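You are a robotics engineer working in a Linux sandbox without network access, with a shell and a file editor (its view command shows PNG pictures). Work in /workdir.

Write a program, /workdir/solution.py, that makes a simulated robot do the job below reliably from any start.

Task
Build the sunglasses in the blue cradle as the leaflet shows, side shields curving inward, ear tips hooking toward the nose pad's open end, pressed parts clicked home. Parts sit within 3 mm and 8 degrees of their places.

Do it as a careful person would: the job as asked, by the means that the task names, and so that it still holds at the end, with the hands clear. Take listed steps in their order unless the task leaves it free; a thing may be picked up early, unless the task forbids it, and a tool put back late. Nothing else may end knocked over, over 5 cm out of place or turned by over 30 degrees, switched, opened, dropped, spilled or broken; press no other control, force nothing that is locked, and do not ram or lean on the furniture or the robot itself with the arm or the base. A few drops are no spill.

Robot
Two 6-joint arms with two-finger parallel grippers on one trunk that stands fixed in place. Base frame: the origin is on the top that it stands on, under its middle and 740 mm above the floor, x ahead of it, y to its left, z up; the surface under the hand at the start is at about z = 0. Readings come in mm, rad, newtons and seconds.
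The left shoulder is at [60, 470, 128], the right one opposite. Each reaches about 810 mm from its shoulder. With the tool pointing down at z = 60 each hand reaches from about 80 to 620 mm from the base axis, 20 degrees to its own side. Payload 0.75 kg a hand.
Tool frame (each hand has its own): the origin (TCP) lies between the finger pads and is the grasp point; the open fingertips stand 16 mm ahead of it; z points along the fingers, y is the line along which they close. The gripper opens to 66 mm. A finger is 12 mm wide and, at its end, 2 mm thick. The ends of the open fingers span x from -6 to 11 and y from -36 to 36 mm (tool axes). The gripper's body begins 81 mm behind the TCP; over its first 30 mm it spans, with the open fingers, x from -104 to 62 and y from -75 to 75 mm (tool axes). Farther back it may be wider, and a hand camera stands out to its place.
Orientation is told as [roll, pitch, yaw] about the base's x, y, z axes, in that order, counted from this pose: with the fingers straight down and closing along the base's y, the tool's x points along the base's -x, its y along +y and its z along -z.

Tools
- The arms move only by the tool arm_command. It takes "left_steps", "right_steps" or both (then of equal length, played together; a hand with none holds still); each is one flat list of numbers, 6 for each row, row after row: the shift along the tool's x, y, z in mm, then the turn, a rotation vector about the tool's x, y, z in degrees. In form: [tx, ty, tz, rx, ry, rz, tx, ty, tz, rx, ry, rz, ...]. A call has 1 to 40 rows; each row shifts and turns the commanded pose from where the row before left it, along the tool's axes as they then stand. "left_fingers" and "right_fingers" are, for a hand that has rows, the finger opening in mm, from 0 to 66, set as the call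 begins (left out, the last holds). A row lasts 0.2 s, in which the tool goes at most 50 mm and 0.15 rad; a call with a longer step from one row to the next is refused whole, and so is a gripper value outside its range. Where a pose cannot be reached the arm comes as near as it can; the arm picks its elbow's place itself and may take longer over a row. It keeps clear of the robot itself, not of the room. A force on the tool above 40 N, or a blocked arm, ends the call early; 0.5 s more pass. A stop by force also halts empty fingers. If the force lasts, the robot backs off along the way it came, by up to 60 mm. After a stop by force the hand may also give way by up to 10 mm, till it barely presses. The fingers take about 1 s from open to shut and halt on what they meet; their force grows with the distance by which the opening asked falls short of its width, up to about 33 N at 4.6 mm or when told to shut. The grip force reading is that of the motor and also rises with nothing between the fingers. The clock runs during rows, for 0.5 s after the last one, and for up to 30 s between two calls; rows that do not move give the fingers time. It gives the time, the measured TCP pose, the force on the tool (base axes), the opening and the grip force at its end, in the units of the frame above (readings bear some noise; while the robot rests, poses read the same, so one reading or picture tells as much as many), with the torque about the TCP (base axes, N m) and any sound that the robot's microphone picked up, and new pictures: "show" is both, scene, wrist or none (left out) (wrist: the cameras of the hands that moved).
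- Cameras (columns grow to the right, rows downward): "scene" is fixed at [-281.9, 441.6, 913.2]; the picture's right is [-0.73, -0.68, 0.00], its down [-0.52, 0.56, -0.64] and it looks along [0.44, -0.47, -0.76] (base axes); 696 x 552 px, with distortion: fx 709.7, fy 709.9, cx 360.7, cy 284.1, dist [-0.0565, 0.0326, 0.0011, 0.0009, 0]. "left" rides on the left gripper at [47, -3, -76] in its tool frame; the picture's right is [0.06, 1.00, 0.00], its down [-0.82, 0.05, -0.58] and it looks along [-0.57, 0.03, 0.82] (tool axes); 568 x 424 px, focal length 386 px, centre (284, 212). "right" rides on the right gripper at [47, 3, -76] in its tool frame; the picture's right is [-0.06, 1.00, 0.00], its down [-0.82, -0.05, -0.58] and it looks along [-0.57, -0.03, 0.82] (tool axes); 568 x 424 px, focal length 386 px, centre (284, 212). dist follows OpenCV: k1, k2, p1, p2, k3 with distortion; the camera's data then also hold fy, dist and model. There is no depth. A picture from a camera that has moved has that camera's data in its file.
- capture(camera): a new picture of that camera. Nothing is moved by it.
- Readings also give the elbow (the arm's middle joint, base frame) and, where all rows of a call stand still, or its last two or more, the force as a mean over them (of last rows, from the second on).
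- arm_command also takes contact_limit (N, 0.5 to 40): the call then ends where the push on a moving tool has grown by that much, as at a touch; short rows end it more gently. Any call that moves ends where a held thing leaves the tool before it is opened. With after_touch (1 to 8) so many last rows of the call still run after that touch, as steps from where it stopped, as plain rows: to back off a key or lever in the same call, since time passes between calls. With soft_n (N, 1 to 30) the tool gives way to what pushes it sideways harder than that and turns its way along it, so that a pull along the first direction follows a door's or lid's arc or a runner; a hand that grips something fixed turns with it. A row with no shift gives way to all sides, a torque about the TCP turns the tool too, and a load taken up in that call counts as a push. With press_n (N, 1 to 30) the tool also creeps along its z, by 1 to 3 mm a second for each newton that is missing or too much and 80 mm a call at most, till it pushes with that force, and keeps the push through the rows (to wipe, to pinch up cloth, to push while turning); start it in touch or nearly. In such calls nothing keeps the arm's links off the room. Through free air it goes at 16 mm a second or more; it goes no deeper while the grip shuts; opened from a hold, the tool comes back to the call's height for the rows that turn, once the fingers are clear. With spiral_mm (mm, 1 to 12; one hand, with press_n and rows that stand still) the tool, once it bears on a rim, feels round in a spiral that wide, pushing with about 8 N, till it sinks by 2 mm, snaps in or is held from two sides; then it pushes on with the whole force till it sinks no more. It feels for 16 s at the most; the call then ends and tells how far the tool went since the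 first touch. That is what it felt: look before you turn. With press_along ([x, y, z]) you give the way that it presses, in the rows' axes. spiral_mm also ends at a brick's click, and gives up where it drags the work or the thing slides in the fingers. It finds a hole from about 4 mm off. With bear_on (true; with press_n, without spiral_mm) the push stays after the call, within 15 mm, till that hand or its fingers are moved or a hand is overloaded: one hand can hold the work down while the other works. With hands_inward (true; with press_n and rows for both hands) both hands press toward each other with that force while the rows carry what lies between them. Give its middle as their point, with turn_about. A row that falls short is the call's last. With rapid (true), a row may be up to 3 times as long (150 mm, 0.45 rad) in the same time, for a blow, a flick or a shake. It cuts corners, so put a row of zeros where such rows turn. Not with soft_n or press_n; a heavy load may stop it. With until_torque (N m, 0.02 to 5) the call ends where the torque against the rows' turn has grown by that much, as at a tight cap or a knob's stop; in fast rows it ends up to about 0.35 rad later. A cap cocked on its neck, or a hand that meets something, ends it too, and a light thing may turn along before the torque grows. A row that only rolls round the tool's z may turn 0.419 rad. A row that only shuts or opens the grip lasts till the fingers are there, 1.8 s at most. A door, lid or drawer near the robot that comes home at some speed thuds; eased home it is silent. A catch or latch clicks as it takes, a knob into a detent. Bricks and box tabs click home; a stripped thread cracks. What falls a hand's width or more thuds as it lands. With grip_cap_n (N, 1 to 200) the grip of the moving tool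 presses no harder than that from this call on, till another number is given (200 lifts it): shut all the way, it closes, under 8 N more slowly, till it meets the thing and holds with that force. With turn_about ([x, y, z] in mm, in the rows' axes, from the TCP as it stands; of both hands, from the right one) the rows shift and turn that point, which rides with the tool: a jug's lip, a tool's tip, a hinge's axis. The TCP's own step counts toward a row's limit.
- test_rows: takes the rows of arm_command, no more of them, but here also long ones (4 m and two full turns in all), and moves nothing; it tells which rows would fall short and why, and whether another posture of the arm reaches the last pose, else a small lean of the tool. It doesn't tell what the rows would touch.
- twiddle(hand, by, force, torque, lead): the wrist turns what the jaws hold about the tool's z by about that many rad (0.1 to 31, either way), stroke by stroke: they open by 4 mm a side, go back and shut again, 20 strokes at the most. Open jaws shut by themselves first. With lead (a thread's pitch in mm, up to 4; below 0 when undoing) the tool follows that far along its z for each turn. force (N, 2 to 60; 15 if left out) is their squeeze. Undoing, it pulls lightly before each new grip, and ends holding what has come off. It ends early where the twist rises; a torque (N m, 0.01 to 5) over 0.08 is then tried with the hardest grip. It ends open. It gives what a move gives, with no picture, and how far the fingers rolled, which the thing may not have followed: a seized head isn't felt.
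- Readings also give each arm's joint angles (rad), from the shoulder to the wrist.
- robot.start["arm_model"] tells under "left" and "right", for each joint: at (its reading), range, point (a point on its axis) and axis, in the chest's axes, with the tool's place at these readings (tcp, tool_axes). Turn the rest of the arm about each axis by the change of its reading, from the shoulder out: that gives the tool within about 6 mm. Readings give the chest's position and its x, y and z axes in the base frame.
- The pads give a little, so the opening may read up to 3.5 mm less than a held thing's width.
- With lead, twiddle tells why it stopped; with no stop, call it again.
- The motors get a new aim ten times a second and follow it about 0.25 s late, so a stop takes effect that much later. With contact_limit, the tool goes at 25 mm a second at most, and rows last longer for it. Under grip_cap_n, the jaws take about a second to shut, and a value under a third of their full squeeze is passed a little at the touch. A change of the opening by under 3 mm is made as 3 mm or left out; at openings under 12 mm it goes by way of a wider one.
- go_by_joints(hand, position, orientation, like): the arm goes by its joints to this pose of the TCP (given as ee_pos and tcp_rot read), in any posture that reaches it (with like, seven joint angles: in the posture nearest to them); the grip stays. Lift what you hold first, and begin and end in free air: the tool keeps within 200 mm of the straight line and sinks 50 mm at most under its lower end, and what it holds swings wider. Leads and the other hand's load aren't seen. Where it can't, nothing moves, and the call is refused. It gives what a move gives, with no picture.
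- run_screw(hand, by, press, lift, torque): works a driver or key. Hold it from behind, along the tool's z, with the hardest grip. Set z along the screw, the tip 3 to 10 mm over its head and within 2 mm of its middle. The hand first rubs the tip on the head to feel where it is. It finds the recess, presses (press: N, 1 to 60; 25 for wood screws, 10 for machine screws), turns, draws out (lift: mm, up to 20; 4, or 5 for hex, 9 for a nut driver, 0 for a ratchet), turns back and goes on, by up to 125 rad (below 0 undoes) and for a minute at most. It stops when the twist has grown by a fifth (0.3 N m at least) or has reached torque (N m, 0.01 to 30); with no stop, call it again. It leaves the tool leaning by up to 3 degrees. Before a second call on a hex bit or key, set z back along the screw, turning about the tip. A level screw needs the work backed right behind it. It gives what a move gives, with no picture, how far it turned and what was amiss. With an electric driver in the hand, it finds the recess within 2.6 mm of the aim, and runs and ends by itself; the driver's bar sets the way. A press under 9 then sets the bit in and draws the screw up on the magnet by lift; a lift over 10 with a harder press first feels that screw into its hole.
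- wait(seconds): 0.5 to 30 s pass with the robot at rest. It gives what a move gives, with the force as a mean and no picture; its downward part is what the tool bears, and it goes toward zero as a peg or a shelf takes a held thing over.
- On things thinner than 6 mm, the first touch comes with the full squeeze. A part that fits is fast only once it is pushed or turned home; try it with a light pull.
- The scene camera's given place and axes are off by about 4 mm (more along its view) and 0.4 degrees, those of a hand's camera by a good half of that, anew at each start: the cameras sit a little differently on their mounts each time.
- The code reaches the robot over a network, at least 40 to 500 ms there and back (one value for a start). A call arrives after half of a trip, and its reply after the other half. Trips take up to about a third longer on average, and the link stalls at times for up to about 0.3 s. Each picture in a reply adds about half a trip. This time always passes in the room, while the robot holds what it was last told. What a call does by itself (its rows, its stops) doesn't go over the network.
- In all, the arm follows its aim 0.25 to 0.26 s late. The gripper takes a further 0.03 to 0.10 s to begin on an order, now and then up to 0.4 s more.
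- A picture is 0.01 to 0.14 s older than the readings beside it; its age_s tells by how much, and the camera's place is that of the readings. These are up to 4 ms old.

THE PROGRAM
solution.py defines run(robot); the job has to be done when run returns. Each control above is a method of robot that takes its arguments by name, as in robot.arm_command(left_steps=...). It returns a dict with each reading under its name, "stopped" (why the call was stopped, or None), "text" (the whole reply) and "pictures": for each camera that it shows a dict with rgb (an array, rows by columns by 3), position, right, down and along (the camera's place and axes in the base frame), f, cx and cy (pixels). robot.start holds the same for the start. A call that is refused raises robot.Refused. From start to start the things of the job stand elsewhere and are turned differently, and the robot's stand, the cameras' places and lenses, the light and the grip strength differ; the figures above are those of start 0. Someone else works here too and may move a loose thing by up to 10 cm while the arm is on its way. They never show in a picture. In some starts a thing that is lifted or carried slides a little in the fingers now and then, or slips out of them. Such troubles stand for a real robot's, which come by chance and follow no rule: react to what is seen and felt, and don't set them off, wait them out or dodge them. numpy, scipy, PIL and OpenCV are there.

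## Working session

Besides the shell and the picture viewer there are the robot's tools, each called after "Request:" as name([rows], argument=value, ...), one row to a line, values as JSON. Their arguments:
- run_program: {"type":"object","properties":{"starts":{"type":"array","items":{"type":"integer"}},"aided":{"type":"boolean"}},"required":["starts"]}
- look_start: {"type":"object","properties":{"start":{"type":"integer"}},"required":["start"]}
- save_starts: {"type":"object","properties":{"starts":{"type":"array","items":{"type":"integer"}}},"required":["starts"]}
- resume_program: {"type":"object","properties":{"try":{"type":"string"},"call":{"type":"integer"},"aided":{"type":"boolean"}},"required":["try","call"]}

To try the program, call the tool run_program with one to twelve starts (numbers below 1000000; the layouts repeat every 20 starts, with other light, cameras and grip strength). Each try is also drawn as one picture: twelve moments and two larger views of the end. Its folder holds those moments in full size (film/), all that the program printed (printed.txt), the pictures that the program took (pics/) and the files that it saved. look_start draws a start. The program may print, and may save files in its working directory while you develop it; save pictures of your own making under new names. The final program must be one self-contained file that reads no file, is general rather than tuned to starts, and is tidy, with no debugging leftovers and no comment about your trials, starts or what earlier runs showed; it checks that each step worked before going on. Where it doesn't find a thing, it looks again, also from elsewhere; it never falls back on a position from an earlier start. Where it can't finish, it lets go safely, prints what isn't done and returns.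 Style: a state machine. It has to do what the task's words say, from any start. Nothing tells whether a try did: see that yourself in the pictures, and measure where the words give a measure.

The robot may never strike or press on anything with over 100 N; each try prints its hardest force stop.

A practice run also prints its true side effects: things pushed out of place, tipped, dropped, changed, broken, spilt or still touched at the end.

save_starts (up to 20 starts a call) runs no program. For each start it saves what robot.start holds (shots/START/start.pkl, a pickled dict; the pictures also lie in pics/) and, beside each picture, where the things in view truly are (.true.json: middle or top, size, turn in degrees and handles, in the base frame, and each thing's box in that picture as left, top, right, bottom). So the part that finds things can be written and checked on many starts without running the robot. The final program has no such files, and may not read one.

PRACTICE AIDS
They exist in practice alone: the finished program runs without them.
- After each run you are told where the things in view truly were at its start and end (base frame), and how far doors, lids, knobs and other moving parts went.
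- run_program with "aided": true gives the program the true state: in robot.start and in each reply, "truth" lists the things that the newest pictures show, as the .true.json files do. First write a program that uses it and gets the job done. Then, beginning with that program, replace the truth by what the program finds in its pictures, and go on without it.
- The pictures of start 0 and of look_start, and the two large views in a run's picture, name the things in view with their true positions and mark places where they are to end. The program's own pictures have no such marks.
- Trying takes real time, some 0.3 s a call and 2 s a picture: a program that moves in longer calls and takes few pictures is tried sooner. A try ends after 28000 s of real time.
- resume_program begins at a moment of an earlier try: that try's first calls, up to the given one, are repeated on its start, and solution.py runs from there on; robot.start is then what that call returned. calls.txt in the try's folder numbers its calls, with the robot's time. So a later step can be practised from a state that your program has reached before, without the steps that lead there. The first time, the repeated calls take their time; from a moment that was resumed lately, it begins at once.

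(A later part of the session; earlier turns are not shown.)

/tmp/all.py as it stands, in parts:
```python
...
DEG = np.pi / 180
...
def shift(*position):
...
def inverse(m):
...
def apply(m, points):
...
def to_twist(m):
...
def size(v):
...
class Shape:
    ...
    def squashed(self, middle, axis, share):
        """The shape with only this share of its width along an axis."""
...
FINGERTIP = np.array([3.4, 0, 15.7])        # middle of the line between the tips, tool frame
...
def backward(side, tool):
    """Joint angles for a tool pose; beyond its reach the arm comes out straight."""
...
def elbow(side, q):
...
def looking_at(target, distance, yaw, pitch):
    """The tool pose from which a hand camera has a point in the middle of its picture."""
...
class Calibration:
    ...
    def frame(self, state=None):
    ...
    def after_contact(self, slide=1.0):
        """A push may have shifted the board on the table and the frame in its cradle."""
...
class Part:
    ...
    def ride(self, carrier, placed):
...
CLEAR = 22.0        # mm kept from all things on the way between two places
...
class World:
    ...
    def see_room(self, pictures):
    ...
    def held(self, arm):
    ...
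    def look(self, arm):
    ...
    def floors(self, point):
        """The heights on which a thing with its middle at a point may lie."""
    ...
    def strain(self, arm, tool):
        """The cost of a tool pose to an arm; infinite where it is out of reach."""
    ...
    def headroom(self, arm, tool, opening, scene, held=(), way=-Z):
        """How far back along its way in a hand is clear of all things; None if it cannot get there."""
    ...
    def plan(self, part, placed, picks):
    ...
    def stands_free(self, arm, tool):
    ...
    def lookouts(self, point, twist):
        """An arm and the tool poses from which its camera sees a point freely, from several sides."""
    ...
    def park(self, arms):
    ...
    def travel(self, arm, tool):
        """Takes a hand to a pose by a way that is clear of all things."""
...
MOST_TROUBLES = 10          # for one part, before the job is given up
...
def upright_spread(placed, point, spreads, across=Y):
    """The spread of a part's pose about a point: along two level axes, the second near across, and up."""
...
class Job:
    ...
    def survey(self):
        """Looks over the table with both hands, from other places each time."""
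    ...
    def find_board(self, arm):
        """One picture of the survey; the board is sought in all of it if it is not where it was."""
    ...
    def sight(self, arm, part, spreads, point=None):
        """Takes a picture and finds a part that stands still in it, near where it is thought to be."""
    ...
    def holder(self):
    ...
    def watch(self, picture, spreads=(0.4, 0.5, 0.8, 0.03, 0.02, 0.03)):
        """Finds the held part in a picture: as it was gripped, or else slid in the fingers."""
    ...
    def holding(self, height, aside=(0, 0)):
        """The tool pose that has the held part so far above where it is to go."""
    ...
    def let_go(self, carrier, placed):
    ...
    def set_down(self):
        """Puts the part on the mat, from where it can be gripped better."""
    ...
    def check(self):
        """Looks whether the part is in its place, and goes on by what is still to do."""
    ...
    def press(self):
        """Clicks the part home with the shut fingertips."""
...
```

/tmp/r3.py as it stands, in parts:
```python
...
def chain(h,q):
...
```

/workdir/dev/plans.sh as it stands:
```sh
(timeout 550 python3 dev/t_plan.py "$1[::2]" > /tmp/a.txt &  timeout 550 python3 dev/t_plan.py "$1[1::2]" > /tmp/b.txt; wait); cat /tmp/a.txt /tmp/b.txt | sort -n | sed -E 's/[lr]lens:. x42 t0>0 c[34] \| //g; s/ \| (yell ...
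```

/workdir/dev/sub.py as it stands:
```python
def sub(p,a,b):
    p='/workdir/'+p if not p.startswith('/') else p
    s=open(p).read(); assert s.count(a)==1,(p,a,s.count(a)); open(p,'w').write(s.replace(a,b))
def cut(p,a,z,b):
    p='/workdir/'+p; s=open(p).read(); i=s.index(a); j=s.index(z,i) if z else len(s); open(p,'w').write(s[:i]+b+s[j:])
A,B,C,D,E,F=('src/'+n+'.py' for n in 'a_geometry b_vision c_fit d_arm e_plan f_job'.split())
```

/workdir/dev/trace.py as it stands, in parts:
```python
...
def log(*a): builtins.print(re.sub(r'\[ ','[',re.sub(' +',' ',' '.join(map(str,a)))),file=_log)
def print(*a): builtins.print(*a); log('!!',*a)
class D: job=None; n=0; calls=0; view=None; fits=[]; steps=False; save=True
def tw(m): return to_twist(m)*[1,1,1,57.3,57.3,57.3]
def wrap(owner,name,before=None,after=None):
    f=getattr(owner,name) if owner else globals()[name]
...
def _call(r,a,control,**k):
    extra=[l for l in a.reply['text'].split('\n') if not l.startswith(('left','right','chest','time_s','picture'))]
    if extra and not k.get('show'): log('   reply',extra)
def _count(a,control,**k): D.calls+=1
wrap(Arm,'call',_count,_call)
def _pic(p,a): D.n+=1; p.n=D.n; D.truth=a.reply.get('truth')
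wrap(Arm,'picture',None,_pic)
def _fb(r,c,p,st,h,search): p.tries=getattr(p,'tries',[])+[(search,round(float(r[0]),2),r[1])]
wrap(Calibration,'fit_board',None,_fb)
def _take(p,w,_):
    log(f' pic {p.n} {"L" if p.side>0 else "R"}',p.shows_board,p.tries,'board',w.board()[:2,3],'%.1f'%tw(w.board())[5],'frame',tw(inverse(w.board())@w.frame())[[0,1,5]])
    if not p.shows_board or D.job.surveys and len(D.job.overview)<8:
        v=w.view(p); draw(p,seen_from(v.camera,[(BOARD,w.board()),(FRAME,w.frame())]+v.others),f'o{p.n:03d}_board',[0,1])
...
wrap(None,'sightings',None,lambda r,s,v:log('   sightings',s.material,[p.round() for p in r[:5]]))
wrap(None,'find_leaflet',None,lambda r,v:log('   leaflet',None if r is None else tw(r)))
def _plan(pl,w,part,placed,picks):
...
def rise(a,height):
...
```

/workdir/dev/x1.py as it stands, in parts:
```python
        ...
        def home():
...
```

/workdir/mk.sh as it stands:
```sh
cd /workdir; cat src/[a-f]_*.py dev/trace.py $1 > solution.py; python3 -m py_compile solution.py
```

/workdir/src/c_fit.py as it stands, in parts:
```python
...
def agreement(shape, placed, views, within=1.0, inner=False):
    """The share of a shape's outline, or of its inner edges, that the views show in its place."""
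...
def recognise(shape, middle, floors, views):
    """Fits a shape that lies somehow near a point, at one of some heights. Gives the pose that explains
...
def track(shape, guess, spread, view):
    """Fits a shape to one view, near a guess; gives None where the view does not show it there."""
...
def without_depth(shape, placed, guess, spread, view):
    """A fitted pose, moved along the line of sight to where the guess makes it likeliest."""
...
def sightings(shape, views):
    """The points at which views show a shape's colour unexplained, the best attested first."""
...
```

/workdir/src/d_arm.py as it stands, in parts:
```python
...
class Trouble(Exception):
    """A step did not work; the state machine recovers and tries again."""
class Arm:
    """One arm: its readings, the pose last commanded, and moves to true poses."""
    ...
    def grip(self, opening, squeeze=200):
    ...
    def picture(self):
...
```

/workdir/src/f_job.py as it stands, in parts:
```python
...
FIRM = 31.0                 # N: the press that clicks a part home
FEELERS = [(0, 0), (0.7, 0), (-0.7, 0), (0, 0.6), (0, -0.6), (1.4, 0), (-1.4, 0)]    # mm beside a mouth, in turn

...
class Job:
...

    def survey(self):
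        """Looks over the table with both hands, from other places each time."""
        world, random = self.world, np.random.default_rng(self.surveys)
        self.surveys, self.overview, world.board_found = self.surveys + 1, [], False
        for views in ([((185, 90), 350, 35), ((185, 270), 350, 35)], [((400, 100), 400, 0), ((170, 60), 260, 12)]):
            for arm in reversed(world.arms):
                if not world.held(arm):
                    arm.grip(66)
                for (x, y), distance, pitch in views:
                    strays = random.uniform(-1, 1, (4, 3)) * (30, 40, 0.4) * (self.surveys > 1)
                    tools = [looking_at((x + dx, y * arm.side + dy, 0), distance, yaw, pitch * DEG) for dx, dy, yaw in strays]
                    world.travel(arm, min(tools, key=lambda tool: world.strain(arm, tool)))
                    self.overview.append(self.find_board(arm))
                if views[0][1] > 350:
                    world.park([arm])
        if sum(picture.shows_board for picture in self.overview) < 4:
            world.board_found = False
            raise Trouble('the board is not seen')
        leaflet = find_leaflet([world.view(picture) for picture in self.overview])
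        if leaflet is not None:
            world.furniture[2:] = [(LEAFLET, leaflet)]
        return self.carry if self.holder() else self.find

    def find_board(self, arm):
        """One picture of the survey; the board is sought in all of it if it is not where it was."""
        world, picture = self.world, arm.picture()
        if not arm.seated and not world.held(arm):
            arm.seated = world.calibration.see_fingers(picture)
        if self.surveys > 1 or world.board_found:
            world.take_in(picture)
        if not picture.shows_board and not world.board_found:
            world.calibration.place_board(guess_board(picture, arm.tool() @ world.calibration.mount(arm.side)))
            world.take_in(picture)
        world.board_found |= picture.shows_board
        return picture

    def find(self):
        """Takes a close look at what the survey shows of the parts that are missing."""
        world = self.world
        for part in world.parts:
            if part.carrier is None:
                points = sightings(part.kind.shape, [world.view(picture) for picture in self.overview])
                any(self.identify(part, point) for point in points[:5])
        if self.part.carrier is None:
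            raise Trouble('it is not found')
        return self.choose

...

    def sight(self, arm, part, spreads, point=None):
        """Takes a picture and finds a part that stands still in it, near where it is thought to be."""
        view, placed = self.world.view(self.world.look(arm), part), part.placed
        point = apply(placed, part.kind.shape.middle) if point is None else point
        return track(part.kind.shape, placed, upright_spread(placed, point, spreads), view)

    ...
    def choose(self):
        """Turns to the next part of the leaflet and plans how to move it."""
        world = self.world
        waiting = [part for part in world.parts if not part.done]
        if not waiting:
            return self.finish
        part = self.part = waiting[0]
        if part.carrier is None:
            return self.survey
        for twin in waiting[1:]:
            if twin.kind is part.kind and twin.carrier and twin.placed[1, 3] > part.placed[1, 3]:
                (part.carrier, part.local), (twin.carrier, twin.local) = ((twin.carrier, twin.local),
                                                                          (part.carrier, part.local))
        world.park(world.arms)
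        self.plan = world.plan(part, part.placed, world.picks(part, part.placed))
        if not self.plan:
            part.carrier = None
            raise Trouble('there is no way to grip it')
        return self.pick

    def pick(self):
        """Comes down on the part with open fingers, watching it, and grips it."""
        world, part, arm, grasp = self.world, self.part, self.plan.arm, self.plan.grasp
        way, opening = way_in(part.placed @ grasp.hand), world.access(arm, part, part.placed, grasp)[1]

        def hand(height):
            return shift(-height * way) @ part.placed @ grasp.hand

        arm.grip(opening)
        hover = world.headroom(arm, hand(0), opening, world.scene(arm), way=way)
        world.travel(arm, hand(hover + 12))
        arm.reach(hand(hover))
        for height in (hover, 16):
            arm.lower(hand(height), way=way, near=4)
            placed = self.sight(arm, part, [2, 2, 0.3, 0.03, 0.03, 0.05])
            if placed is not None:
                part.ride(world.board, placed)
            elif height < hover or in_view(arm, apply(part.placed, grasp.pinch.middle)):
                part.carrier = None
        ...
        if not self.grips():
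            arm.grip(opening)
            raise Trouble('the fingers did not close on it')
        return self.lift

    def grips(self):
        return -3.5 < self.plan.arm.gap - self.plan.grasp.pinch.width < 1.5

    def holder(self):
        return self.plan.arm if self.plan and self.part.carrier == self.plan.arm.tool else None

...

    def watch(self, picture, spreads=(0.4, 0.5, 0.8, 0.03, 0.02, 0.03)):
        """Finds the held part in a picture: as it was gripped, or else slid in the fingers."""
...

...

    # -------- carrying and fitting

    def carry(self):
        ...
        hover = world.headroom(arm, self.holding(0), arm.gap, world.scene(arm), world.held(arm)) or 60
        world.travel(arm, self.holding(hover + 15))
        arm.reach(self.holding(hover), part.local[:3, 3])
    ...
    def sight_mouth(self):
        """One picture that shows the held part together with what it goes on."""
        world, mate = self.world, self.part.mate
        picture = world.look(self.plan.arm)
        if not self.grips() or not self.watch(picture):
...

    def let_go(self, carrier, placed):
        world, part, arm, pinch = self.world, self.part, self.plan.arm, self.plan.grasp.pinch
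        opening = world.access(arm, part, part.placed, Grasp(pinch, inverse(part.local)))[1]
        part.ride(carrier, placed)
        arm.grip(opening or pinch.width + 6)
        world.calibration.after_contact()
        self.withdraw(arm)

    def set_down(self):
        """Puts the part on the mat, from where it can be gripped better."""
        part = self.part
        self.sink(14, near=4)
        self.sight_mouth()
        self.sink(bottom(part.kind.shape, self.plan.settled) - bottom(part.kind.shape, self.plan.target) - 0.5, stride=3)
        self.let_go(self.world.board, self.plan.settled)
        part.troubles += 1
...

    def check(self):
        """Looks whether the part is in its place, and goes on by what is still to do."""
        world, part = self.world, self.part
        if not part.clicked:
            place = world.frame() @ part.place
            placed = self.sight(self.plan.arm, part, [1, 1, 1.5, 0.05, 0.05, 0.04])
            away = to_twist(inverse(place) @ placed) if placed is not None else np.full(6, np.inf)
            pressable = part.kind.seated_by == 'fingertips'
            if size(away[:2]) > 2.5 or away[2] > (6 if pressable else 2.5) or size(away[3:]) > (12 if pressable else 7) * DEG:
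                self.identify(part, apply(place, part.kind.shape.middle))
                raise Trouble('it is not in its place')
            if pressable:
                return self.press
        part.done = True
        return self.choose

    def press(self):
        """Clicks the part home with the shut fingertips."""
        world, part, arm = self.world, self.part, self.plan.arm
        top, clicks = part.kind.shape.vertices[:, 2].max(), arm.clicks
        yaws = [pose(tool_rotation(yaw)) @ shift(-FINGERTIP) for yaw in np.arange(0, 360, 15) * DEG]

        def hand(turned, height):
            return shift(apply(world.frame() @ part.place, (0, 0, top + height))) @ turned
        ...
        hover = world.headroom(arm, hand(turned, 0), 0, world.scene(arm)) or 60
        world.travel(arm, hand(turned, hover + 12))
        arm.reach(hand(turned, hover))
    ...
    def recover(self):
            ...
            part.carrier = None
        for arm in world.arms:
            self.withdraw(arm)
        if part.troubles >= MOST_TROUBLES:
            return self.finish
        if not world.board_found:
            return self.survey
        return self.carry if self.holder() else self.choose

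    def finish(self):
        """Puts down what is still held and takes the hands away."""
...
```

```bash
cd /workdir && PYTHONPATH=dev python3 - <<'E'
from sub import *
sub(F,'''FEELERS =''','''VIEWS = [((185, 90), 350, 35), ((185, 270), 350, 35), ((400, 100), 400, 0), ((170, 60), 260, 12), ((440, 400), 380, 0)]
FEELERS =''')
cut(F,'    def survey(self):','    def find_board(','''    def survey(self):
        """Looks over the table with each hand in turn, from other places each time."""
        world, random, pictures = self.world, np.random.default_rng(self.surveys), []
        self.surveys, self.overview, world.board_found = self.surveys + 1, [], False
        world.park(reversed(world.arms))
        for arm in reversed(world.arms):
            if not world.held(arm):
                arm.grip(66)
            for (x, y), distance, pitch in VIEWS:
                strays = random.uniform(-1, 1, (6, 3)) * (40, 50, 0.5) * (self.surveys > 1)
                tools = (looking_at((x + dx, y * arm.side + dy, 0), distance, yaw, pitch * DEG) for dx, dy, yaw in strays)
                for tool in [tool for tool in tools if world.stands_free(arm, tool)][:1]:
                    world.travel(arm, tool)
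                    pictures.append(self.find_board(arm))
            world.park([arm])
        if sum(picture.shows_board for picture in pictures) < 4:
            world.board_found = False
            raise Trouble('the board is not seen')
        world.see_room(pictures)
        self.overview = pictures
        return self.carry if self.holder() else self.find

''')
cut(F,'''        if self.part.carrier is None:
            raise Trouble('it is not found')''','    def sight(self','''        self.overview = []
        if self.part.carrier is None:
            raise Trouble('it is not found')
        return self.survey if self.surveys < 2 and not all(part.carrier for part in world.parts) else self.choose

    def circle(self, point, count):
        """Yields an arm again and again, each time with its camera on a point from another side."""
        world = self.world
        arm, tools = world.lookouts(point, 0.7 * self.part.troubles)
        world.park(other for other in world.arms if other is not arm)
        arm.grip(66)
        for tool in tools[:count]:
            world.travel(arm, tool)
            yield arm

    def identify(self, part, point):
        """Finds how a part lies near a point, from as many sides as it takes to be sure."""
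        world, shape, pictures, placed = self.world, part.kind.shape, [], None
        part.carrier = None
        for arm in self.circle(point, 5):
            pictures.append(world.look(arm))
            if len(pictures) > 1:
                views = [world.view(picture) for picture in pictures]
                near = [seen for seen in sightings(shape, views) if size(seen - point) < 35]
                middle = near[0] if near else point
                placed, lead = recognise(shape, middle, world.floors(middle), views)
                if lead > 0.12 if placed is not None else len(pictures) > 1 + bool(near):
                    break
        if placed is not None:
            part.ride(world.board, placed)
        return placed is not None

''')
sub(F,'''        for twin in waiting[1:]:
            if twin.kind is part.kind and twin.carrier and twin.placed[1, 3] > part.placed[1, 3]:
''','''        for twin in waiting[1:] * (not part.troubles):
            if twin.kind is part.kind and twin.carrier and twin.placed[1, 3] > part.placed[1, 3]:
''')
sub(F,'''        arm.grip(opening)
        hover = world.headroom(arm, hand(0), opening, world.scene(arm), way=way)
        world.travel(arm, hand(hover + 12))
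''','''        misses, part.misses = part.misses, (*part.misses, (arm, hand(0)[:3, :3]))
        arm.grip(opening)
        hover = world.headroom(arm, hand(0), opening, world.scene(arm), way=way)
        world.travel(arm, hand(hover + 10))
''')
sub(F,'''            raise Trouble('the fingers did not close on it')
        return self.lift

    def grips(self):
        return -3.5 < self.plan.arm.gap - self.plan.grasp.pinch.width < 1.5
''','''            raise Trouble('the fingers did not close on it')
        part.misses = misses
        return self.lift

    def grips(self):
        width = self.plan.grasp.pinch.width
        return (0.6 * width if self.part.kind.soft else width - 3.5) < self.plan.arm.gap < width + 1.5
''')
cut(F,'    def watch(self','    # -------- carrying','''    def watch(self, picture, spreads=SLIDES[0]):
        """Finds the held part in a picture: as it was gripped, or else slid in the fingers."""
        part, arm = self.part, self.plan.arm
        shape, view, tool = part.kind.shape, self.world.view(picture, part), arm.tool()
        guess, best, pinch = tool @ self.gripped, -1, self.plan.grasp.pinch
        if part.kind.soft:
            shape = shape.squashed(pinch.middle, pinch.axis, min(arm.gap / pinch.width, 1))
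        for widths, enough in zip((spreads, *SLIDES[1:]), (0.8, 0.4, 0)):
            spread = upright_spread(guess, apply(tool, FINGERTIP), widths, tool[:3, 1])
            placed = track(shape, guess, spread, view)
            if placed is not None and (fit := agreement(shape, placed, [view], 1.5)) > best + 0.15:
                part.ride(arm.tool, without_depth(shape, placed, guess, spread, view) if part.kind.soft else placed)
                best, self.gripped = fit, self.gripped if widths is spreads else part.local
            if best > enough:
                break
        return best >= 0

    def withdraw(self, arm):
        """Takes a hand straight up until it is clear of all things, or as far as it can."""
        world, tool = self.world, arm.tool()
        hand = arm, tool, arm.gap if world.held(arm) else 66, world.scene(arm), world.held(arm)
        if world.room(*hand) < CLEAR:
            arm.rise(world.headroom(*hand) or max(height for height in range(10, 90, 10) if height == 10
                                                  or world.strain(arm, shift(0, 0, height) @ tool) < np.inf))

''')
sub(F,'''FEELERS =''','''SLIDES = [(0.4, 0.5, 0.8, 0.03, 0.02, 0.03), (3, 0.5, 4, 0.04, 0.2, 0.04), (7, 0.5, 9, 0.05, 0.45, 0.05)]
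FEELERS =''')
sub(F,"world.travel(arm, self.holding(hover + 15))","world.travel(arm, self.holding(hover + 10))")
sub(F,"world.travel(arm, hand(turned, hover + 12))","world.travel(arm, hand(turned, hover + 10))")
sub(F,'''        world, mate = self.world, self.part.mate
''','''        world, mate = self.world, self.plan.symmetry is not None and self.part.mate
''')
cut(F,'    def let_go(self','    def set_down(','''    def let_go(self, carrier, placed):
        """Opens the fingers as wide as there is room, and withdraws."""
        world, part, arm, width = self.world, self.part, self.plan.arm, self.plan.grasp.pinch.width

        def room(opening):
            return min(world.room(arm, shift(0, 0, up) @ arm.tool(), opening, scene, enough=2) for up in (0, 10, 25))

        part.ride(carrier, placed)
        scene = world.scene(arm, part)
        openings = [min(width + slack, 66) for slack in (24, 16, 11, 7)]
        arm.grip(next((opening for opening in openings if room(opening) > room(width) - 0.5), width + 5))
        world.calibration.after_contact()
        self.withdraw(arm)

''')
cut(F,'    def check(self','    def press(','''    def check(self):
        """Looks whether the part is in its place, and goes on by what is still to do."""
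        part = self.part
        middle = apply(self.world.frame() @ part.place, part.kind.shape.middle)
        if not part.clicked:
            if not any(map(self.sees_in_place, itertools.chain([self.plan.arm], self.circle(middle, 2)))):
                self.identify(part, middle)
                raise Trouble('it is not in its place')
            if part.kind.seated_by == 'fingertips':
                return self.press
        part.done = True
        return self.choose

    def sees_in_place(self, arm):
        """Whether a new picture shows the part seated, or lying ready to be pressed home."""
        placed = self.sight(arm, self.part, [1, 1, 1.5, 0.05, 0.05, 0.04])
        if placed is None:
            return False
        away = to_twist(inverse(self.world.frame() @ self.part.place) @ placed)
        height, lean = (6, 12) if self.part.kind.seated_by == 'fingertips' else (2.5, 7)
        return size(away[:2]) < 2.5 and away[2] < height and size(away[3:]) < lean * DEG

''')
sub(F,'''        for arm in world.arms:
            self.withdraw(arm)
        if part.troubles >= MOST_TROUBLES:
            return self.finish
        if not world.board_found:
            return self.survey
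        return self.carry if self.holder() else self.choose
''','''        for arm in world.arms:
            with contextlib.suppress(Trouble):
                self.withdraw(arm)
        if part.troubles >= MOST_TROUBLES:
            return self.finish
        if not world.board_found:
            return self.survey
        return self.carry if self.holder() else self.find if self.overview else self.choose
''')
sub('dev/trace.py',"wrap(None,'find_leaflet',None,lambda r,v:log('   leaflet',None if r is None else tw(r)))","""wrap(None,'find_leaflet',None,lambda r,p,v:(log('   leaflet',None if r is None else tw(r),D.job.world.edges),cv2.imwrite(f'map{D.n}.png',np.uint8(127+127*v))))""")
sub('dev/trace.py',"if not l.startswith(('left','right','chest','time_s','picture'))]","if not l.startswith(('left','right','chest','time_s','picture','hardest','stops so'))]")
sub('dev/trace.py',"wrap(Arm,'call',_count,_call)","""wrap(Arm,'call',_count,_call)
_c=Arm.call
def _cc(a,control,**k):
    try: _c(a,control,**k)
    except Trouble: _call(None,a,control); log('   joints',backward(a.side,a.reading),'gap',a.gap,'F',a.force); raise
Arm.call=_cc""")
sub('dev/trace.py',"if not p.shows_board or D.job.surveys and len(D.job.overview)<8:","if not p.shows_board or p.n<=10:")
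E
sh mk.sh && python3 - <<'E'
exec(open('/workdir/dev/lib.py').read())
t=looking_at((440,400,0),380,0,0); print(t[:3,3],elbow(1,backward(1,t)))
E
sh dev/plans.sh "list(range(20))"
```

```text
[268.95 400.   234.49] [-15.32 495.23 423.36]
0 nose:l y12 t2>0 c4 | lshield:l y11 t20>20 c6 | rshield:r y11 t10>10 c6 | yellow:l y9 t10>10 c5 | green:r y9 t10>10 c4
1 nose:l y12 t4>0 c4 | lshield:l y11 t20>20 c7 | rshield:r y11 t0>0 c7 | yellow:l y9 t10>10 c5 | green:r y9 t10>10 c4
2 rlens:r y42 t0>0 c4 | nose:r y12 t1>0 c4 | lshield:l y11 t20>20 c4 | rshield:r x18 t47>46 c14 [4s] REST tilt 24 | rshield:r y11 t20>20 c6 | yellow:l y9 t10>10 c4 | green:r y9 t10>10 c5
3 nose:l y12 t18>10 c5 | lshield:l y11 t20>20 c5 | rshield:r x49 t20>20 c9 [8s] REST tilt 0 | rshield:r y11 t10>10 c5 | yellow:l y9 t10>10 c5 | green:r y9 t10>10 c4
4 nose:r y12 t2>0 c4 | lshield:l y11 t1>0 c7 | rshield:r y11 t20>20 c5 | yellow:l y9 t10>10 c5 | green:r y9 t10>10 c4
5 nose:r y22 t11>14 c8 [5s] REST tilt 4 | nose:r y12 t4>0 c3 | lshield:l y11 t20>20 c5 | rshield:r y11 t20>20 c5 | yellow:l y9 t10>10 c5 | green:r y9 t10>10 c4
6 nose:l y12 t23>10 c5 | lshield:l x49 t40>38 c9 [6s] REST tilt 12 | lshield:l y11 t0>0 c6 | rshield:r x49 t0>0 c20 [3s] REST tilt 90 | rshield:r x49 t20>46 c9 [4s] REST tilt 24 | rshield:r y11 t10>10 c6 | yellow:l y9 t10>10 c4 | green:r y9 t10>10 c5
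7 rlens:r y42 t0>0 c4 | nose:l y12 t24>0 c4 | lshield:l y11 t20>20 c4 | rshield:r y11 t20>20 c5 | yellow:l y9 t10>10 c4 | green:r y9 t10>10 c5
8 nose:l z11 t39>48 c15 [6s] REST tilt 90 | nose:l y12 t50>40 c9 | lshield:l y11 t20>20 c6 | rshield:l y11 t30>18 c6 [6s] REST tilt 12 | rshield:r y11 t20>20 c8 | yellow:l y9 t10>10 c5 | green:r y9 t10>10 c4
9 nose:l y12 t8>10 c5 | lshield:r x49 t21>46 c14 [7s] REST tilt 24 | lshield:l y11 t10>10 c7 | rshield:r y11 t22>20 c6 | yellow:l y9 t10>10 c5 | green:r y9 t10>10 c4
10 nose:l y12 t1>0 c4 | lshield:l y11 t10>10 c6 | rshield:r x49 t30>30 c11 [10s] REST tilt 0 | rshield:r y11 t20>20 c6 | yellow:l y9 t10>10 c5 | green:r y9 t10>10 c4
11 nose:l y12 t13>10 c6 | lshield:l y11 t20>20 c6 | rshield:r y11 t20>20 c6 | yellow:l y9 t10>10 c5 | green:r y9 t10>10 c4
12 nose:l y12 t18>20 c6 | lshield:l y11 t20>20 c5 | rshield:r y11 t9>10 c5 | yellow:l y9 t10>10 c5 | green:r y9 t10>10 c4
13 nose:l y12 t4>0 c4 | lshield:l y11 t20>20 c5 | rshield:r y11 t1>0 c7 | yellow:l y9 t10>10 c5 | green:r y9 t10>10 c4
14 nose:r y12 t28>30 c8 | lshield:l y11 t20>20 c5 | rshield:r y11 t20>20 c5 | yellow:l y9 t10>10 c5 | green:r y9 t10>10 c4
15 nose:r y12 t8>10 c5 | lshield:l y11 t20>20 c5 | rshield:r y11 t15>20 c4 | yellow:l y9 t10>10 c5 | green:r y9 t10>10 c4
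16 nose:r y12 t4>0 c5 | lshield:r x49 t40>38 c10 [7s] REST tilt 12 | lshield:r y11 t10>10 c6 | rshield:r y11 t20>20 c5 | yellow:l y9 t10>10 c5 | green:r y9 t10>10 c4
17 nose:l y22 t32>22 c9 [5s] REST tilt 8 | nose:l y12 t16>20 c8 | lshield:l x49 t20>46 c9 [5s] REST tilt 24 | lshield:l y11 t20>20 c5 | rshield:l y11 t1>0 c7 | yellow:l y9 t10>10 c4 | green:r y9 t10>10 c5
18 nose:l y12 t32>10 c6 | lshield:l y11 t8>10 c5 | rshield:r y11 t7>10 c6 | yellow:l y9 t10>10 c4 | green:r y9 t10>10 c5
19 rlens:r y42 t0>0 c4 | nose:l y22 t1>22 c6 [2s] REST tilt 8 | nose:l y12 t4>0 c3 | lshield:l x49 t20>46 c9 [3s] REST tilt 24 | lshield:l y11 t20>20 c5 | rshield:r y11 t30>30 c9 | yellow:l y9 t10>10 c4 | green:r y9 t10>10 c5
```

Request:
run_program(starts=[105,106,107,108,111,112,113,114,115,117,118,119])

```text
start 105: the program ran to its end; ended at 1121 s after 763 calls; force stops 0; side effects: none; picture: runs/034_start105/film.png
truly, at the start (base frame, mm): black side shield middle [262.0, 220.0, 20.0], turned -82.0 degrees; black side shield middle [107.0, -271.0, 20.0], turned -161.0 degrees; brown lens middle [120.0, 100.0, 23.0], turned -90.0 degrees; red temple arm middle [230.0, -163.0, 59.0], turned -90.0 degrees; yellow ear tip middle [222.0, 175.0, 39.0], turned -90.0 degrees; brown lens middle [120.0, -160.0, 23.0], turned -90.0 degrees; blue temple arm middle [230.0, 107.0, 59.0], turned -90.0 degrees; green ear tip middle [222.0, -235.0, 39.0], turned -90.0 degrees; orange nose pad middle [199.0, -179.0, 14.0], turned 2.0 degrees; white frame front middle [195.0, -30.0, 24.0], turned -90.0 degrees; sunglasses leaflet middle [482.0, -20.0, 133.0], turned -99.0 degrees; sunglasses board middle [175.0, -30.0, 17.0], turned -90.0 degrees
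truly, at the end (base frame, mm): black side shield middle [201.0, 33.0, 44.0], turned 87.0 degrees; black side shield middle [194.0, -92.0, 43.0], turned -92.0 degrees; brown lens middle [198.0, 5.0, 25.0], turned -95.0 degrees; red temple arm middle [199.0, 37.0, 74.0], turned -93.0 degrees; yellow ear tip middle [185.0, 37.0, 132.0], turned -93.0 degrees; brown lens middle [194.0, -63.0, 25.0], turned -94.0 degrees; blue temple arm middle [192.0, -95.0, 73.0], turned -92.0 degrees; green ear tip middle [178.0, -95.0, 131.0], turned -93.0 degrees; orange nose pad middle [194.0, -29.0, 32.0], turned -93.0 degrees; white frame front middle [196.0, -29.0, 26.0], turned -93.0 degrees; sunglasses board middle [175.0, -30.0, 17.0], turned -90.0 degrees
nose pad: it is not where it was
green ear tip: it does not click
The sunglasses are built.

start 106: the program ran to its end; ended at 1422 s after 847 calls; force stops 0; side effects: none; picture: runs/034_start106/film.png
truly, at the start (base frame, mm): black side shield middle [55.0, 249.0, 9.0], turned -50.0 degrees; black side shield middle [69.0, -261.0, 9.0], turned -117.0 degrees; brown lens middle [120.0, 150.0, 23.0], turned -90.0 degrees; red temple arm middle [230.0, -113.0, 59.0], turned -90.0 degrees; yellow ear tip middle [222.0, 225.0, 39.0], turned -90.0 degrees; brown lens middle [120.0, -110.0, 23.0], turned -90.0 degrees; blue temple arm middle [230.0, 157.0, 59.0], turned -90.0 degrees; green ear tip middle [222.0, -185.0, 39.0], turned -90.0 degrees; orange nose pad middle [278.0, 179.0, 13.0], turned 103.0 degrees; white frame front middle [195.0, 20.0, 24.0], turned -90.0 degrees; sunglasses leaflet middle [461.0, -22.0, 133.0], turned -81.0 degrees; sunglasses board middle [175.0, 20.0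, 17.0], turned -90.0 degrees
truly, at the end (base frame, mm): black side shield middle [197.0, 83.0, 41.0], turned 89.0 degrees; black side shield middle [200.0, -42.0, 41.0], turned -90.0 degrees; brown lens middle [194.0, 54.0, 23.0], turned -87.0 degrees; red temple arm middle [197.0, 86.0, 71.0], turned -91.0 degrees; yellow ear tip middle [189.0, 86.0, 130.0], turned -89.0 degrees; brown lens middle [195.0, -14.0, 23.0], turned -89.0 degrees; blue temple arm middle [199.0, -46.0, 71.0], turned -90.0 degrees; green ear tip middle [191.0, -46.0, 130.0], turned -90.0 degrees; orange nose pad middle [193.0, 20.0, 30.0], turned -89.0 degrees; white frame front middle [194.0, 20.0, 24.0], turned -89.0 degrees; sunglasses leaflet middle [461.0, -22.0, 133.0], turned -81.0 degrees; sunglasses board middle [174.0, 21.0, 17.0], turned -90.0 degrees
nose pad: it is not where it was
nose pad: it is not where it was
nose pad: it is not where it was
The sunglasses are built.

start 107: the program ran to its end; ended at 891 s after 683 calls; force stops 0; side effects: none; picture: runs/034_start107/film.png
truly, at the start (base frame, mm): black side shield middle [153.0, 273.0, 20.0], turned 100.0 degrees; black side shield middle [152.0, -155.0, 20.0], turned 54.0 degrees; brown lens middle [120.0, 200.0, 23.0], turned -90.0 degrees; red temple arm middle [230.0, -63.0, 59.0], turned -90.0 degrees; yellow ear tip middle [222.0, 275.0, 39.0], turned -90.0 degrees; brown lens middle [120.0, -60.0, 23.0], turned -90.0 degrees; blue temple arm middle [230.0, 207.0, 59.0], turned -90.0 degrees; green ear tip middle [222.0, -135.0, 39.0], turned -90.0 degrees; orange nose pad middle [69.0, 293.0, 12.0], turned 78.0 degrees; sunglasses leaflet middle [464.0, -54.0, 133.0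], turned -105.0 degrees; white frame front middle [195.0, 70.0, 24.0], turned -90.0 degrees
truly, at the end (base frame, mm): black side shield middle [269.0, 118.0, 36.0], turned 69.0 degrees; black side shield middle [227.0, 0.0, 44.0], turned -109.0 degrees; brown lens middle [250.0, 93.0, 22.0], turned -109.0 degrees; red temple arm middle [278.0, 120.0, 65.0], turned -111.0 degrees; yellow ear tip middle [288.0, 120.0, 124.0], turned -109.0 degrees; brown lens middle [227.0, 29.0, 26.0], turned -111.0 degrees; blue temple arm middle [234.0, -5.0, 72.0], turned -109.0 degrees; green ear tip middle [244.0, -5.0, 131.0], turned -109.0 degrees; orange nose pad middle [239.0, 61.0, 31.0], turned -109.0 degrees; white frame front middle [239.0, 61.0, 25.0], turned -109.0 degrees; sunglasses board middle [175.0, 70.0, 17.0], turned -90.0 degrees; sunglasses leaflet middle [464.0, -54.0, 133.0], turned -105.0 degrees
nose pad: a move ended early: out of reach
nose pad: a move ended early: out of reach
nose pad: a move ended early: out of reach
nose pad: a move ended early: out of reach
The sunglasses are built.

start 108: the program ran to its end; ended at 456 s after 244 calls; force stops 0; side effects: none; picture: runs/034_start108/film.png
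truly, at the start (base frame, mm): black side shield middle [80.0, 178.0, 20.0], turned -37.0 degrees; black side shield middle [187.0, 77.0, 20.0], turned -86.0 degrees; brown lens middle [120.0, 100.0, 23.0], turned -90.0 degrees; red temple arm middle [230.0, -163.0, 59.0], turned -90.0 degrees; yellow ear tip middle [222.0, 175.0, 39.0], turned -90.0 degrees; brown lens middle [120.0, -160.0, 23.0], turned -90.0 degrees; blue temple arm middle [230.0, 107.0, 59.0], turned -90.0 degrees; green ear tip middle [222.0, -235.0, 39.0], turned -90.0 degrees; orange nose pad middle [224.0, 231.0, 9.0], turned -14.0 degrees; white frame front middle [195.0, -30.0, 24.0], turned -90.0 degrees; sunglasses leaflet middle [421.0, -113.0, 133.0], turned -84.0 degrees; sunglasses board middle [175.0, -30.0, 17.0], turned -90.0 degrees
truly, at the end (base frame, mm): black side shield middle [80.0, 178.0, 20.0], turned -37.0 degrees; black side shield middle [187.0, 77.0, 20.0], turned -86.0 degrees; brown lens middle [196.0, 4.0, 23.0], turned -90.0 degrees; yellow ear tip middle [222.0, 175.0, 39.0], turned -90.0 degrees; brown lens middle [195.0, -64.0, 23.0], turned -91.0 degrees; blue temple arm middle [230.0, 107.0, 59.0], turned -90.0 degrees; orange nose pad middle [103.0, 45.0, 24.0], turned -147.0 degrees; sunglasses leaflet middle [421.0, -113.0, 133.0], turned -84.0 degrees; white frame front middle [195.0, -30.0, 24.0], turned -91.0 degrees; sunglasses board middle [175.0, -30.0, 17.0], turned -90.0 degrees
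nose pad: a move was refused: row 32 steps farther than a row can; nothing moved
nose pad: a move was refused: row 32 steps farther than a row can; nothing moved
nose pad: a move was refused: row 32 steps farther than a row can; nothing moved
nose pad: a move was refused: row 32 steps farther than a row can; nothing moved
nose pad: a move was refused: row 32 steps farther than a row can; nothing moved
nose pad: a move was refused: row 32 steps farther than a row can; nothing moved
nose pad: a move was refused: row 32 steps farther than a row can; nothing moved
nose pad: a move was refused: row 32 steps farther than a row can; nothing moved
nose pad: a move was refused: row 32 steps farther than a row can; nothing moved
Not done: nose pad, red temple, blue temple, left shield, right shield, yellow ear tip, green ear tip

start 111: the program ran to its end; ended at 1278 s after 919 calls; force stops 0; side effects: none; picture: runs/034_start111/film.png
truly, at the start (base frame, mm): black side shield middle [197.0, 123.0, 20.0], turned 172.0 degrees; black side shield middle [190.0, -169.0, 20.0], turned 173.0 degrees; brown lens middle [120.0, 100.0, 23.0], turned -90.0 degrees; red temple arm middle [230.0, -163.0, 59.0], turned -90.0 degrees; yellow ear tip middle [222.0, 175.0, 39.0], turned -90.0 degrees; brown lens middle [120.0, -160.0, 23.0], turned -90.0 degrees; blue temple arm middle [230.0, 107.0, 59.0], turned -90.0 degrees; green ear tip middle [222.0, -235.0, 39.0], turned -90.0 degrees; orange nose pad middle [253.0, 56.0, 14.0], turned -35.0 degrees; white frame front middle [195.0, -30.0, 24.0], turned -90.0 degrees; sunglasses leaflet middle [463.0, -136.0, 133.0], turned -94.0 degrees; sunglasses board middle [175.0, -30.0, 17.0], turned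 -90.0 degrees
truly, at the end (base frame, mm): black side shield middle [199.0, 33.0, 44.0], turned 88.0 degrees; black side shield middle [194.0, -93.0, 44.0], turned -92.0 degrees; brown lens middle [196.0, 4.0, 25.0], turned -92.0 degrees; red temple arm middle [196.0, 36.0, 73.0], turned -91.0 degrees; yellow ear tip middle [182.0, 37.0, 131.0], turned -91.0 degrees; brown lens middle [193.0, -64.0, 25.0], turned -92.0 degrees; blue temple arm middle [191.0, -96.0, 73.0], turned -92.0 degrees; green ear tip middle [111.0, -99.0, 33.0], turned -92.0 degrees; orange nose pad middle [192.0, -30.0, 32.0], turned -91.0 degrees; sunglasses leaflet middle [463.0, -136.0, 133.0], turned -94.0 degrees; white frame front middle [194.0, -30.0, 26.0], turned -92.0 degrees; sunglasses board middle [174.0, -30.0, 17.0], turned -90.0 degrees
green ear tip: it does not click
green ear tip: it does not click
green ear tip: it does not click
green ear tip: it does not click
green ear tip: it does not click
green ear tip: it does not click
green ear tip: it does not click
green ear tip: it does not click
green ear tip: it does not click
green ear tip: it does not click
Not done: green ear tip

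start 112: the program ran to its end; ended at 847 s after 597 calls; force stops 0; side effects: none; picture: runs/034_start112/film.png
truly, at the start (base frame, mm): black side shield middle [122.0, 146.0, 20.0], turned -78.0 degrees; black side shield middle [171.0, -266.0, 20.0], turned -6.0 degrees; brown lens middle [120.0, 100.0, 23.0], turned -90.0 degrees; red temple arm middle [230.0, -163.0, 59.0], turned -90.0 degrees; yellow ear tip middle [222.0, 175.0, 39.0], turned -90.0 degrees; brown lens middle [120.0, -160.0, 23.0], turned -90.0 degrees; blue temple arm middle [230.0, 107.0, 59.0], turned -90.0 degrees; green ear tip middle [222.0, -235.0, 39.0], turned -90.0 degrees; orange nose pad middle [178.0, 113.0, 14.0], turned -11.0 degrees
truly, at the end (base frame, mm): black side shield middle [198.0, 34.0, 41.0], turned 89.0 degrees; black side shield middle [200.0, -92.0, 41.0], turned -90.0 degrees; brown lens middle [195.0, 5.0, 23.0], turned -89.0 degrees; red temple arm middle [198.0, 37.0, 71.0], turned -90.0 degrees; yellow ear tip middle [190.0, 37.0, 130.0], turned -88.0 degrees; brown lens middle [195.0, -63.0, 23.0], turned -89.0 degrees; blue temple arm middle [200.0, -95.0, 71.0], turned -90.0 degrees; green ear tip middle [191.0, -95.0, 130.0], turned -91.0 degrees; orange nose pad middle [194.0, -29.0, 30.0], turned -90.0 degrees; white frame front middle [195.0, -29.0, 24.0], turned -89.0 degrees; sunglasses board middle [175.0, -29.0, 17.0], turned -90.0 degrees
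The sunglasses are built.

start 113: the program ran to its end; ended at 1386 s after 884 calls; force stops 0; side effects: none; picture: runs/034_start113/film.png
truly, at the start (base frame, mm): black side shield middle [103.0, 187.0, 20.0], turned -10.0 degrees; black side shield middle [264.0, -10.0, 20.0], turned 119.0 degrees; brown lens middle [120.0, 100.0, 23.0], turned -90.0 degrees; red temple arm middle [230.0, -163.0, 59.0], turned -90.0 degrees; yellow ear tip middle [222.0, 175.0, 39.0], turned -90.0 degrees; brown lens middle [120.0, -160.0, 23.0], turned -90.0 degrees; blue temple arm middle [230.0, 107.0, 59.0], turned -90.0 degrees; green ear tip middle [222.0, -235.0, 39.0], turned -90.0 degrees; orange nose pad middle [266.0, 196.0, 14.0], turned -9.0 degrees; sunglasses leaflet middle [459.0, -141.0, 133.0], turned -84.0 degrees
truly, at the end (base frame, mm): black side shield middle [185.0, 24.0, 41.0], turned 120.0 degrees; black side shield middle [245.0, -86.0, 43.0], turned -62.0 degrees; brown lens middle [195.0, -3.0, 23.0], turned -61.0 degrees; red temple arm middle [183.0, 27.0, 71.0], turned -61.0 degrees; yellow ear tip middle [176.0, 24.0, 130.0], turned -60.0 degrees; brown lens middle [228.0, -63.0, 24.0], turned -62.0 degrees; blue temple arm middle [247.0, -89.0, 73.0], turned -61.0 degrees; green ear tip middle [111.0, -101.0, 33.0], turned -89.0 degrees; orange nose pad middle [210.0, -33.0, 31.0], turned -65.0 degrees; sunglasses leaflet middle [459.0, -141.0, 133.0], turned -84.0 degrees; white frame front middle [212.0, -33.0, 25.0], turned -61.0 degrees; sunglasses board middle [175.0, -30.0, 17.0], turned -90.0 degrees
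green ear tip: it does not click
green ear tip: it does not click
green ear tip: it does not click
green ear tip: it does not click
green ear tip: it does not click
green ear tip: it does not click
green ear tip: it does not click
green ear tip: it does not click
green ear tip: it does not click
green ear tip: it does not click
Not done: green ear tip

start 114: the program ran to its end; ended at 986 s after 607 calls; force stops 0; side effects: none; picture: runs/034_start114/film.png
truly, at the start (base frame, mm): black side shield middle [134.0, 221.0, 20.0], turned -37.0 degrees; black side shield middle [147.0, -274.0, 20.0], turned 64.0 degrees; brown lens middle [120.0, 100.0, 23.0], turned -90.0 degrees; red temple arm middle [230.0, -163.0, 59.0], turned -90.0 degrees; yellow ear tip middle [222.0, 175.0, 39.0], turned -90.0 degrees; brown lens middle [120.0, -160.0, 23.0], turned -90.0 degrees; blue temple arm middle [230.0, 107.0, 59.0], turned -90.0 degrees; green ear tip middle [222.0, -235.0, 39.0], turned -90.0 degrees; orange nose pad middle [235.0, -126.0, 14.0], turned 93.0 degrees; sunglasses leaflet middle [513.0, 7.0, 133.0], turned -84.0 degrees; white frame front middle [195.0, -30.0, 24.0], turned -90.0 degrees; sunglasses board middle [175.0, -30.0, 17.0], turned -90.0 degrees
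truly, at the end (base frame, mm): black side shield middle [199.0, 33.0, 41.0], turned 89.0 degrees; black side shield middle [199.0, -92.0, 41.0], turned -89.0 degrees; brown lens middle [195.0, 4.0, 23.0], turned -77.0 degrees; red temple arm middle [199.0, 37.0, 71.0], turned -91.0 degrees; yellow ear tip middle [190.0, 37.0, 130.0], turned -91.0 degrees; brown lens middle [195.0, -64.0, 23.0], turned -90.0 degrees; blue temple arm middle [199.0, -96.0, 71.0], turned -89.0 degrees; green ear tip middle [191.0, -96.0, 130.0], turned -90.0 degrees; orange nose pad middle [193.0, -30.0, 30.0], turned -89.0 degrees; white frame front middle [195.0, -30.0, 24.0], turned -90.0 degrees; sunglasses board middle [175.0, -30.0, 17.0], turned -90.0 degrees
The sunglasses are built.

start 115: the program ran to its end; ended at 999 s after 697 calls; force stops 0; side effects: none; picture: runs/034_start115/film.png
truly, at the start (base frame, mm): black side shield middle [96.0, 174.0, 20.0], turned 14.0 degrees; brown lens middle [120.0, 100.0, 23.0], turned -90.0 degrees; red temple arm middle [230.0, -163.0, 59.0], turned -90.0 degrees; yellow ear tip middle [222.0, 175.0, 39.0], turned -90.0 degrees; brown lens middle [120.0, -160.0, 23.0], turned -90.0 degrees; blue temple arm middle [230.0, 107.0, 59.0], turned -90.0 degrees; green ear tip middle [222.0, -235.0, 39.0], turned -90.0 degrees; orange nose pad middle [273.0, -139.0, 14.0], turned -140.0 degrees; white frame front middle [195.0, -30.0, 24.0], turned -90.0 degrees; sunglasses leaflet middle [476.0, -81.0, 133.0], turned -84.0 degrees; sunglasses board middle [175.0, -30.0, 17.0], turned -90.0 degrees
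truly, at the end (base frame, mm): black side shield middle [199.0, 32.0, 41.0], turned 91.0 degrees; black side shield middle [198.0, -93.0, 41.0], turned -91.0 degrees; brown lens middle [195.0, 3.0, 23.0], turned -90.0 degrees; red temple arm middle [199.0, 36.0, 71.0], turned -89.0 degrees; yellow ear tip middle [191.0, 36.0, 130.0], turned -91.0 degrees; brown lens middle [195.0, -65.0, 23.0], turned -89.0 degrees; blue temple arm middle [198.0, -97.0, 71.0], turned -91.0 degrees; green ear tip middle [190.0, -97.0, 130.0], turned -90.0 degrees; orange nose pad middle [193.0, -30.0, 30.0], turned -93.0 degrees; sunglasses leaflet middle [476.0, -81.0, 133.0], turned -84.0 degrees; white frame front middle [195.0, -31.0, 24.0], turned -90.0 degrees; sunglasses board middle [174.0, -30.0, 17.0], turned -90.0 degrees
The sunglasses are built.

start 117: the program ran to its end; ended at 894 s after 587 calls; force stops 0; side effects: none; picture: runs/034_start117/film.png
truly, at the start (base frame, mm): black side shield middle [241.0, 291.0, 9.0], turned -82.0 degrees; black side shield middle [272.0, 106.0, 20.0], turned -129.0 degrees; brown lens middle [120.0, 150.0, 23.0], turned -90.0 degrees; red temple arm middle [230.0, -113.0, 59.0], turned -90.0 degrees; yellow ear tip middle [222.0, 225.0, 39.0], turned -90.0 degrees; brown lens middle [120.0, -110.0, 23.0], turned -90.0 degrees; blue temple arm middle [230.0, 157.0, 59.0], turned -90.0 degrees; green ear tip middle [222.0, -185.0, 39.0], turned -90.0 degrees; orange nose pad middle [221.0, 189.0, 14.0], turned -95.0 degrees; sunglasses leaflet middle [452.0, 67.0, 133.0], turned -78.0 degrees
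truly, at the end (base frame, mm): black side shield middle [200.0, 82.0, 41.0], turned 90.0 degrees; black side shield middle [200.0, -44.0, 41.0], turned -90.0 degrees; brown lens middle [195.0, 53.0, 23.0], turned -91.0 degrees; red temple arm middle [199.0, 86.0, 71.0], turned -91.0 degrees; yellow ear tip middle [222.0, 225.0, 39.0], turned -90.0 degrees; brown lens middle [195.0, -15.0, 23.0], turned -101.0 degrees; blue temple arm middle [199.0, -47.0, 71.0], turned -90.0 degrees; green ear tip middle [222.0, -185.0, 39.0], turned -90.0 degrees; orange nose pad middle [194.0, 19.0, 30.0], turned -89.0 degrees; white frame front middle [195.0, 19.0, 24.0], turned -90.0 degrees; sunglasses board middle [175.0, 20.0, 17.0], turned -90.0 degrees; sunglasses leaflet middle [452.0, 67.0, 133.0], turned -78.0 degrees
yellow ear tip: there is no clear way for the hand
yellow ear tip: there is no clear way for the hand
yellow ear tip: there is no clear way for the hand
yellow ear tip: there is no clear way for the hand
yellow ear tip: there is no clear way for the hand
yellow ear tip: there is no clear way for the hand
yellow ear tip: there is no clear way for the hand
yellow ear tip: there is no clear way for the hand
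yellow ear tip: there is no clear way for the hand
yellow ear tip: there is no clear way for the hand
yellow ear tip: there is no clear way for the hand
yellow ear tip: there is no clear way for the hand
yellow ear tip: there is no clear way for the hand
Not done: yellow ear tip, green ear tip

start 118: the program ran to its end; ended at 745 s after 596 calls; force stops 0; side effects: none; picture: runs/034_start118/film.png
truly, at the start (base frame, mm): black side shield middle [166.0, 247.0, 20.0], turned -153.0 degrees; black side shield middle [92.0, -239.0, 18.0], turned 162.0 degrees; brown lens middle [120.0, 150.0, 23.0], turned -90.0 degrees; red temple arm middle [230.0, -113.0, 59.0], turned -90.0 degrees; yellow ear tip middle [222.0, 225.0, 39.0], turned -90.0 degrees; brown lens middle [120.0, -110.0, 23.0], turned -90.0 degrees; blue temple arm middle [230.0, 157.0, 59.0], turned -90.0 degrees; green ear tip middle [222.0, -185.0, 39.0], turned -90.0 degrees; orange nose pad middle [277.0, 166.0, 14.0], turned -113.0 degrees
truly, at the end (base frame, mm): black side shield middle [194.0, 82.0, 42.0], turned 94.0 degrees; black side shield middle [203.0, -44.0, 46.0], turned -87.0 degrees; brown lens middle [194.0, 52.0, 24.0], turned -88.0 degrees; red temple arm middle [193.0, 86.0, 71.0], turned -87.0 degrees; yellow ear tip middle [181.0, 87.0, 130.0], turned -86.0 degrees; brown lens middle [198.0, -16.0, 27.0], turned -84.0 degrees; blue temple arm middle [202.0, -46.0, 76.0], turned -87.0 degrees; green ear tip middle [190.0, -45.0, 135.0], turned -91.0 degrees; orange nose pad middle [194.0, 18.0, 32.0], turned -86.0 degrees; white frame front middle [196.0, 18.0, 26.0], turned -86.0 degrees; sunglasses board middle [174.0, 20.0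, 17.0], turned -90.0 degrees
The sunglasses are built.

start 119: the program ran to its end; ended at 985 s after 707 calls; force stops 0; side effects: none; picture: runs/034_start119/film.png
truly, at the start (base frame, mm): black side shield middle [215.0, 343.0, 9.0], turned -161.0 degrees; black side shield middle [100.0, -9.0, 20.0], turned -112.0 degrees; brown lens middle [120.0, 200.0, 23.0], turned -90.0 degrees; red temple arm middle [230.0, -63.0, 59.0], turned -90.0 degrees; yellow ear tip middle [222.0, 275.0, 39.0], turned -90.0 degrees; brown lens middle [120.0, -60.0, 23.0], turned -90.0 degrees; blue temple arm middle [230.0, 207.0, 59.0], turned -90.0 degrees; green ear tip middle [222.0, -135.0, 39.0], turned -90.0 degrees; orange nose pad middle [106.0, 325.0, 12.0], turned -1.0 degrees; sunglasses leaflet middle [468.0, 34.0, 133.0], turned -102.0 degrees; white frame front middle [195.0, 70.0, 24.0], turned -90.0 degrees; sunglasses board middle [175.0, 70.0, 17.0], turned -90.0 degrees
truly, at the end (base frame, mm): black side shield middle [200.0, 133.0, 41.0], turned 91.0 degrees; black side shield middle [198.0, 7.0, 41.0], turned -90.0 degrees; brown lens middle [195.0, 104.0, 23.0], turned -91.0 degrees; red temple arm middle [199.0, 136.0, 71.0], turned -88.0 degrees; yellow ear tip middle [191.0, 136.0, 130.0], turned -91.0 degrees; brown lens middle [195.0, 36.0, 23.0], turned -93.0 degrees; blue temple arm middle [199.0, 4.0, 71.0], turned -90.0 degrees; green ear tip middle [190.0, 4.0, 130.0], turned -92.0 degrees; orange nose pad middle [193.0, 70.0, 30.0], turned -91.0 degrees; white frame front middle [195.0, 70.0, 24.0], turned -90.0 degrees; sunglasses board middle [175.0, 70.0, 17.0], turned -90.0 degrees; sunglasses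 leaflet middle [468.0, 34.0, 133.0], turned -102.0 degrees
The sunglasses are built.
```

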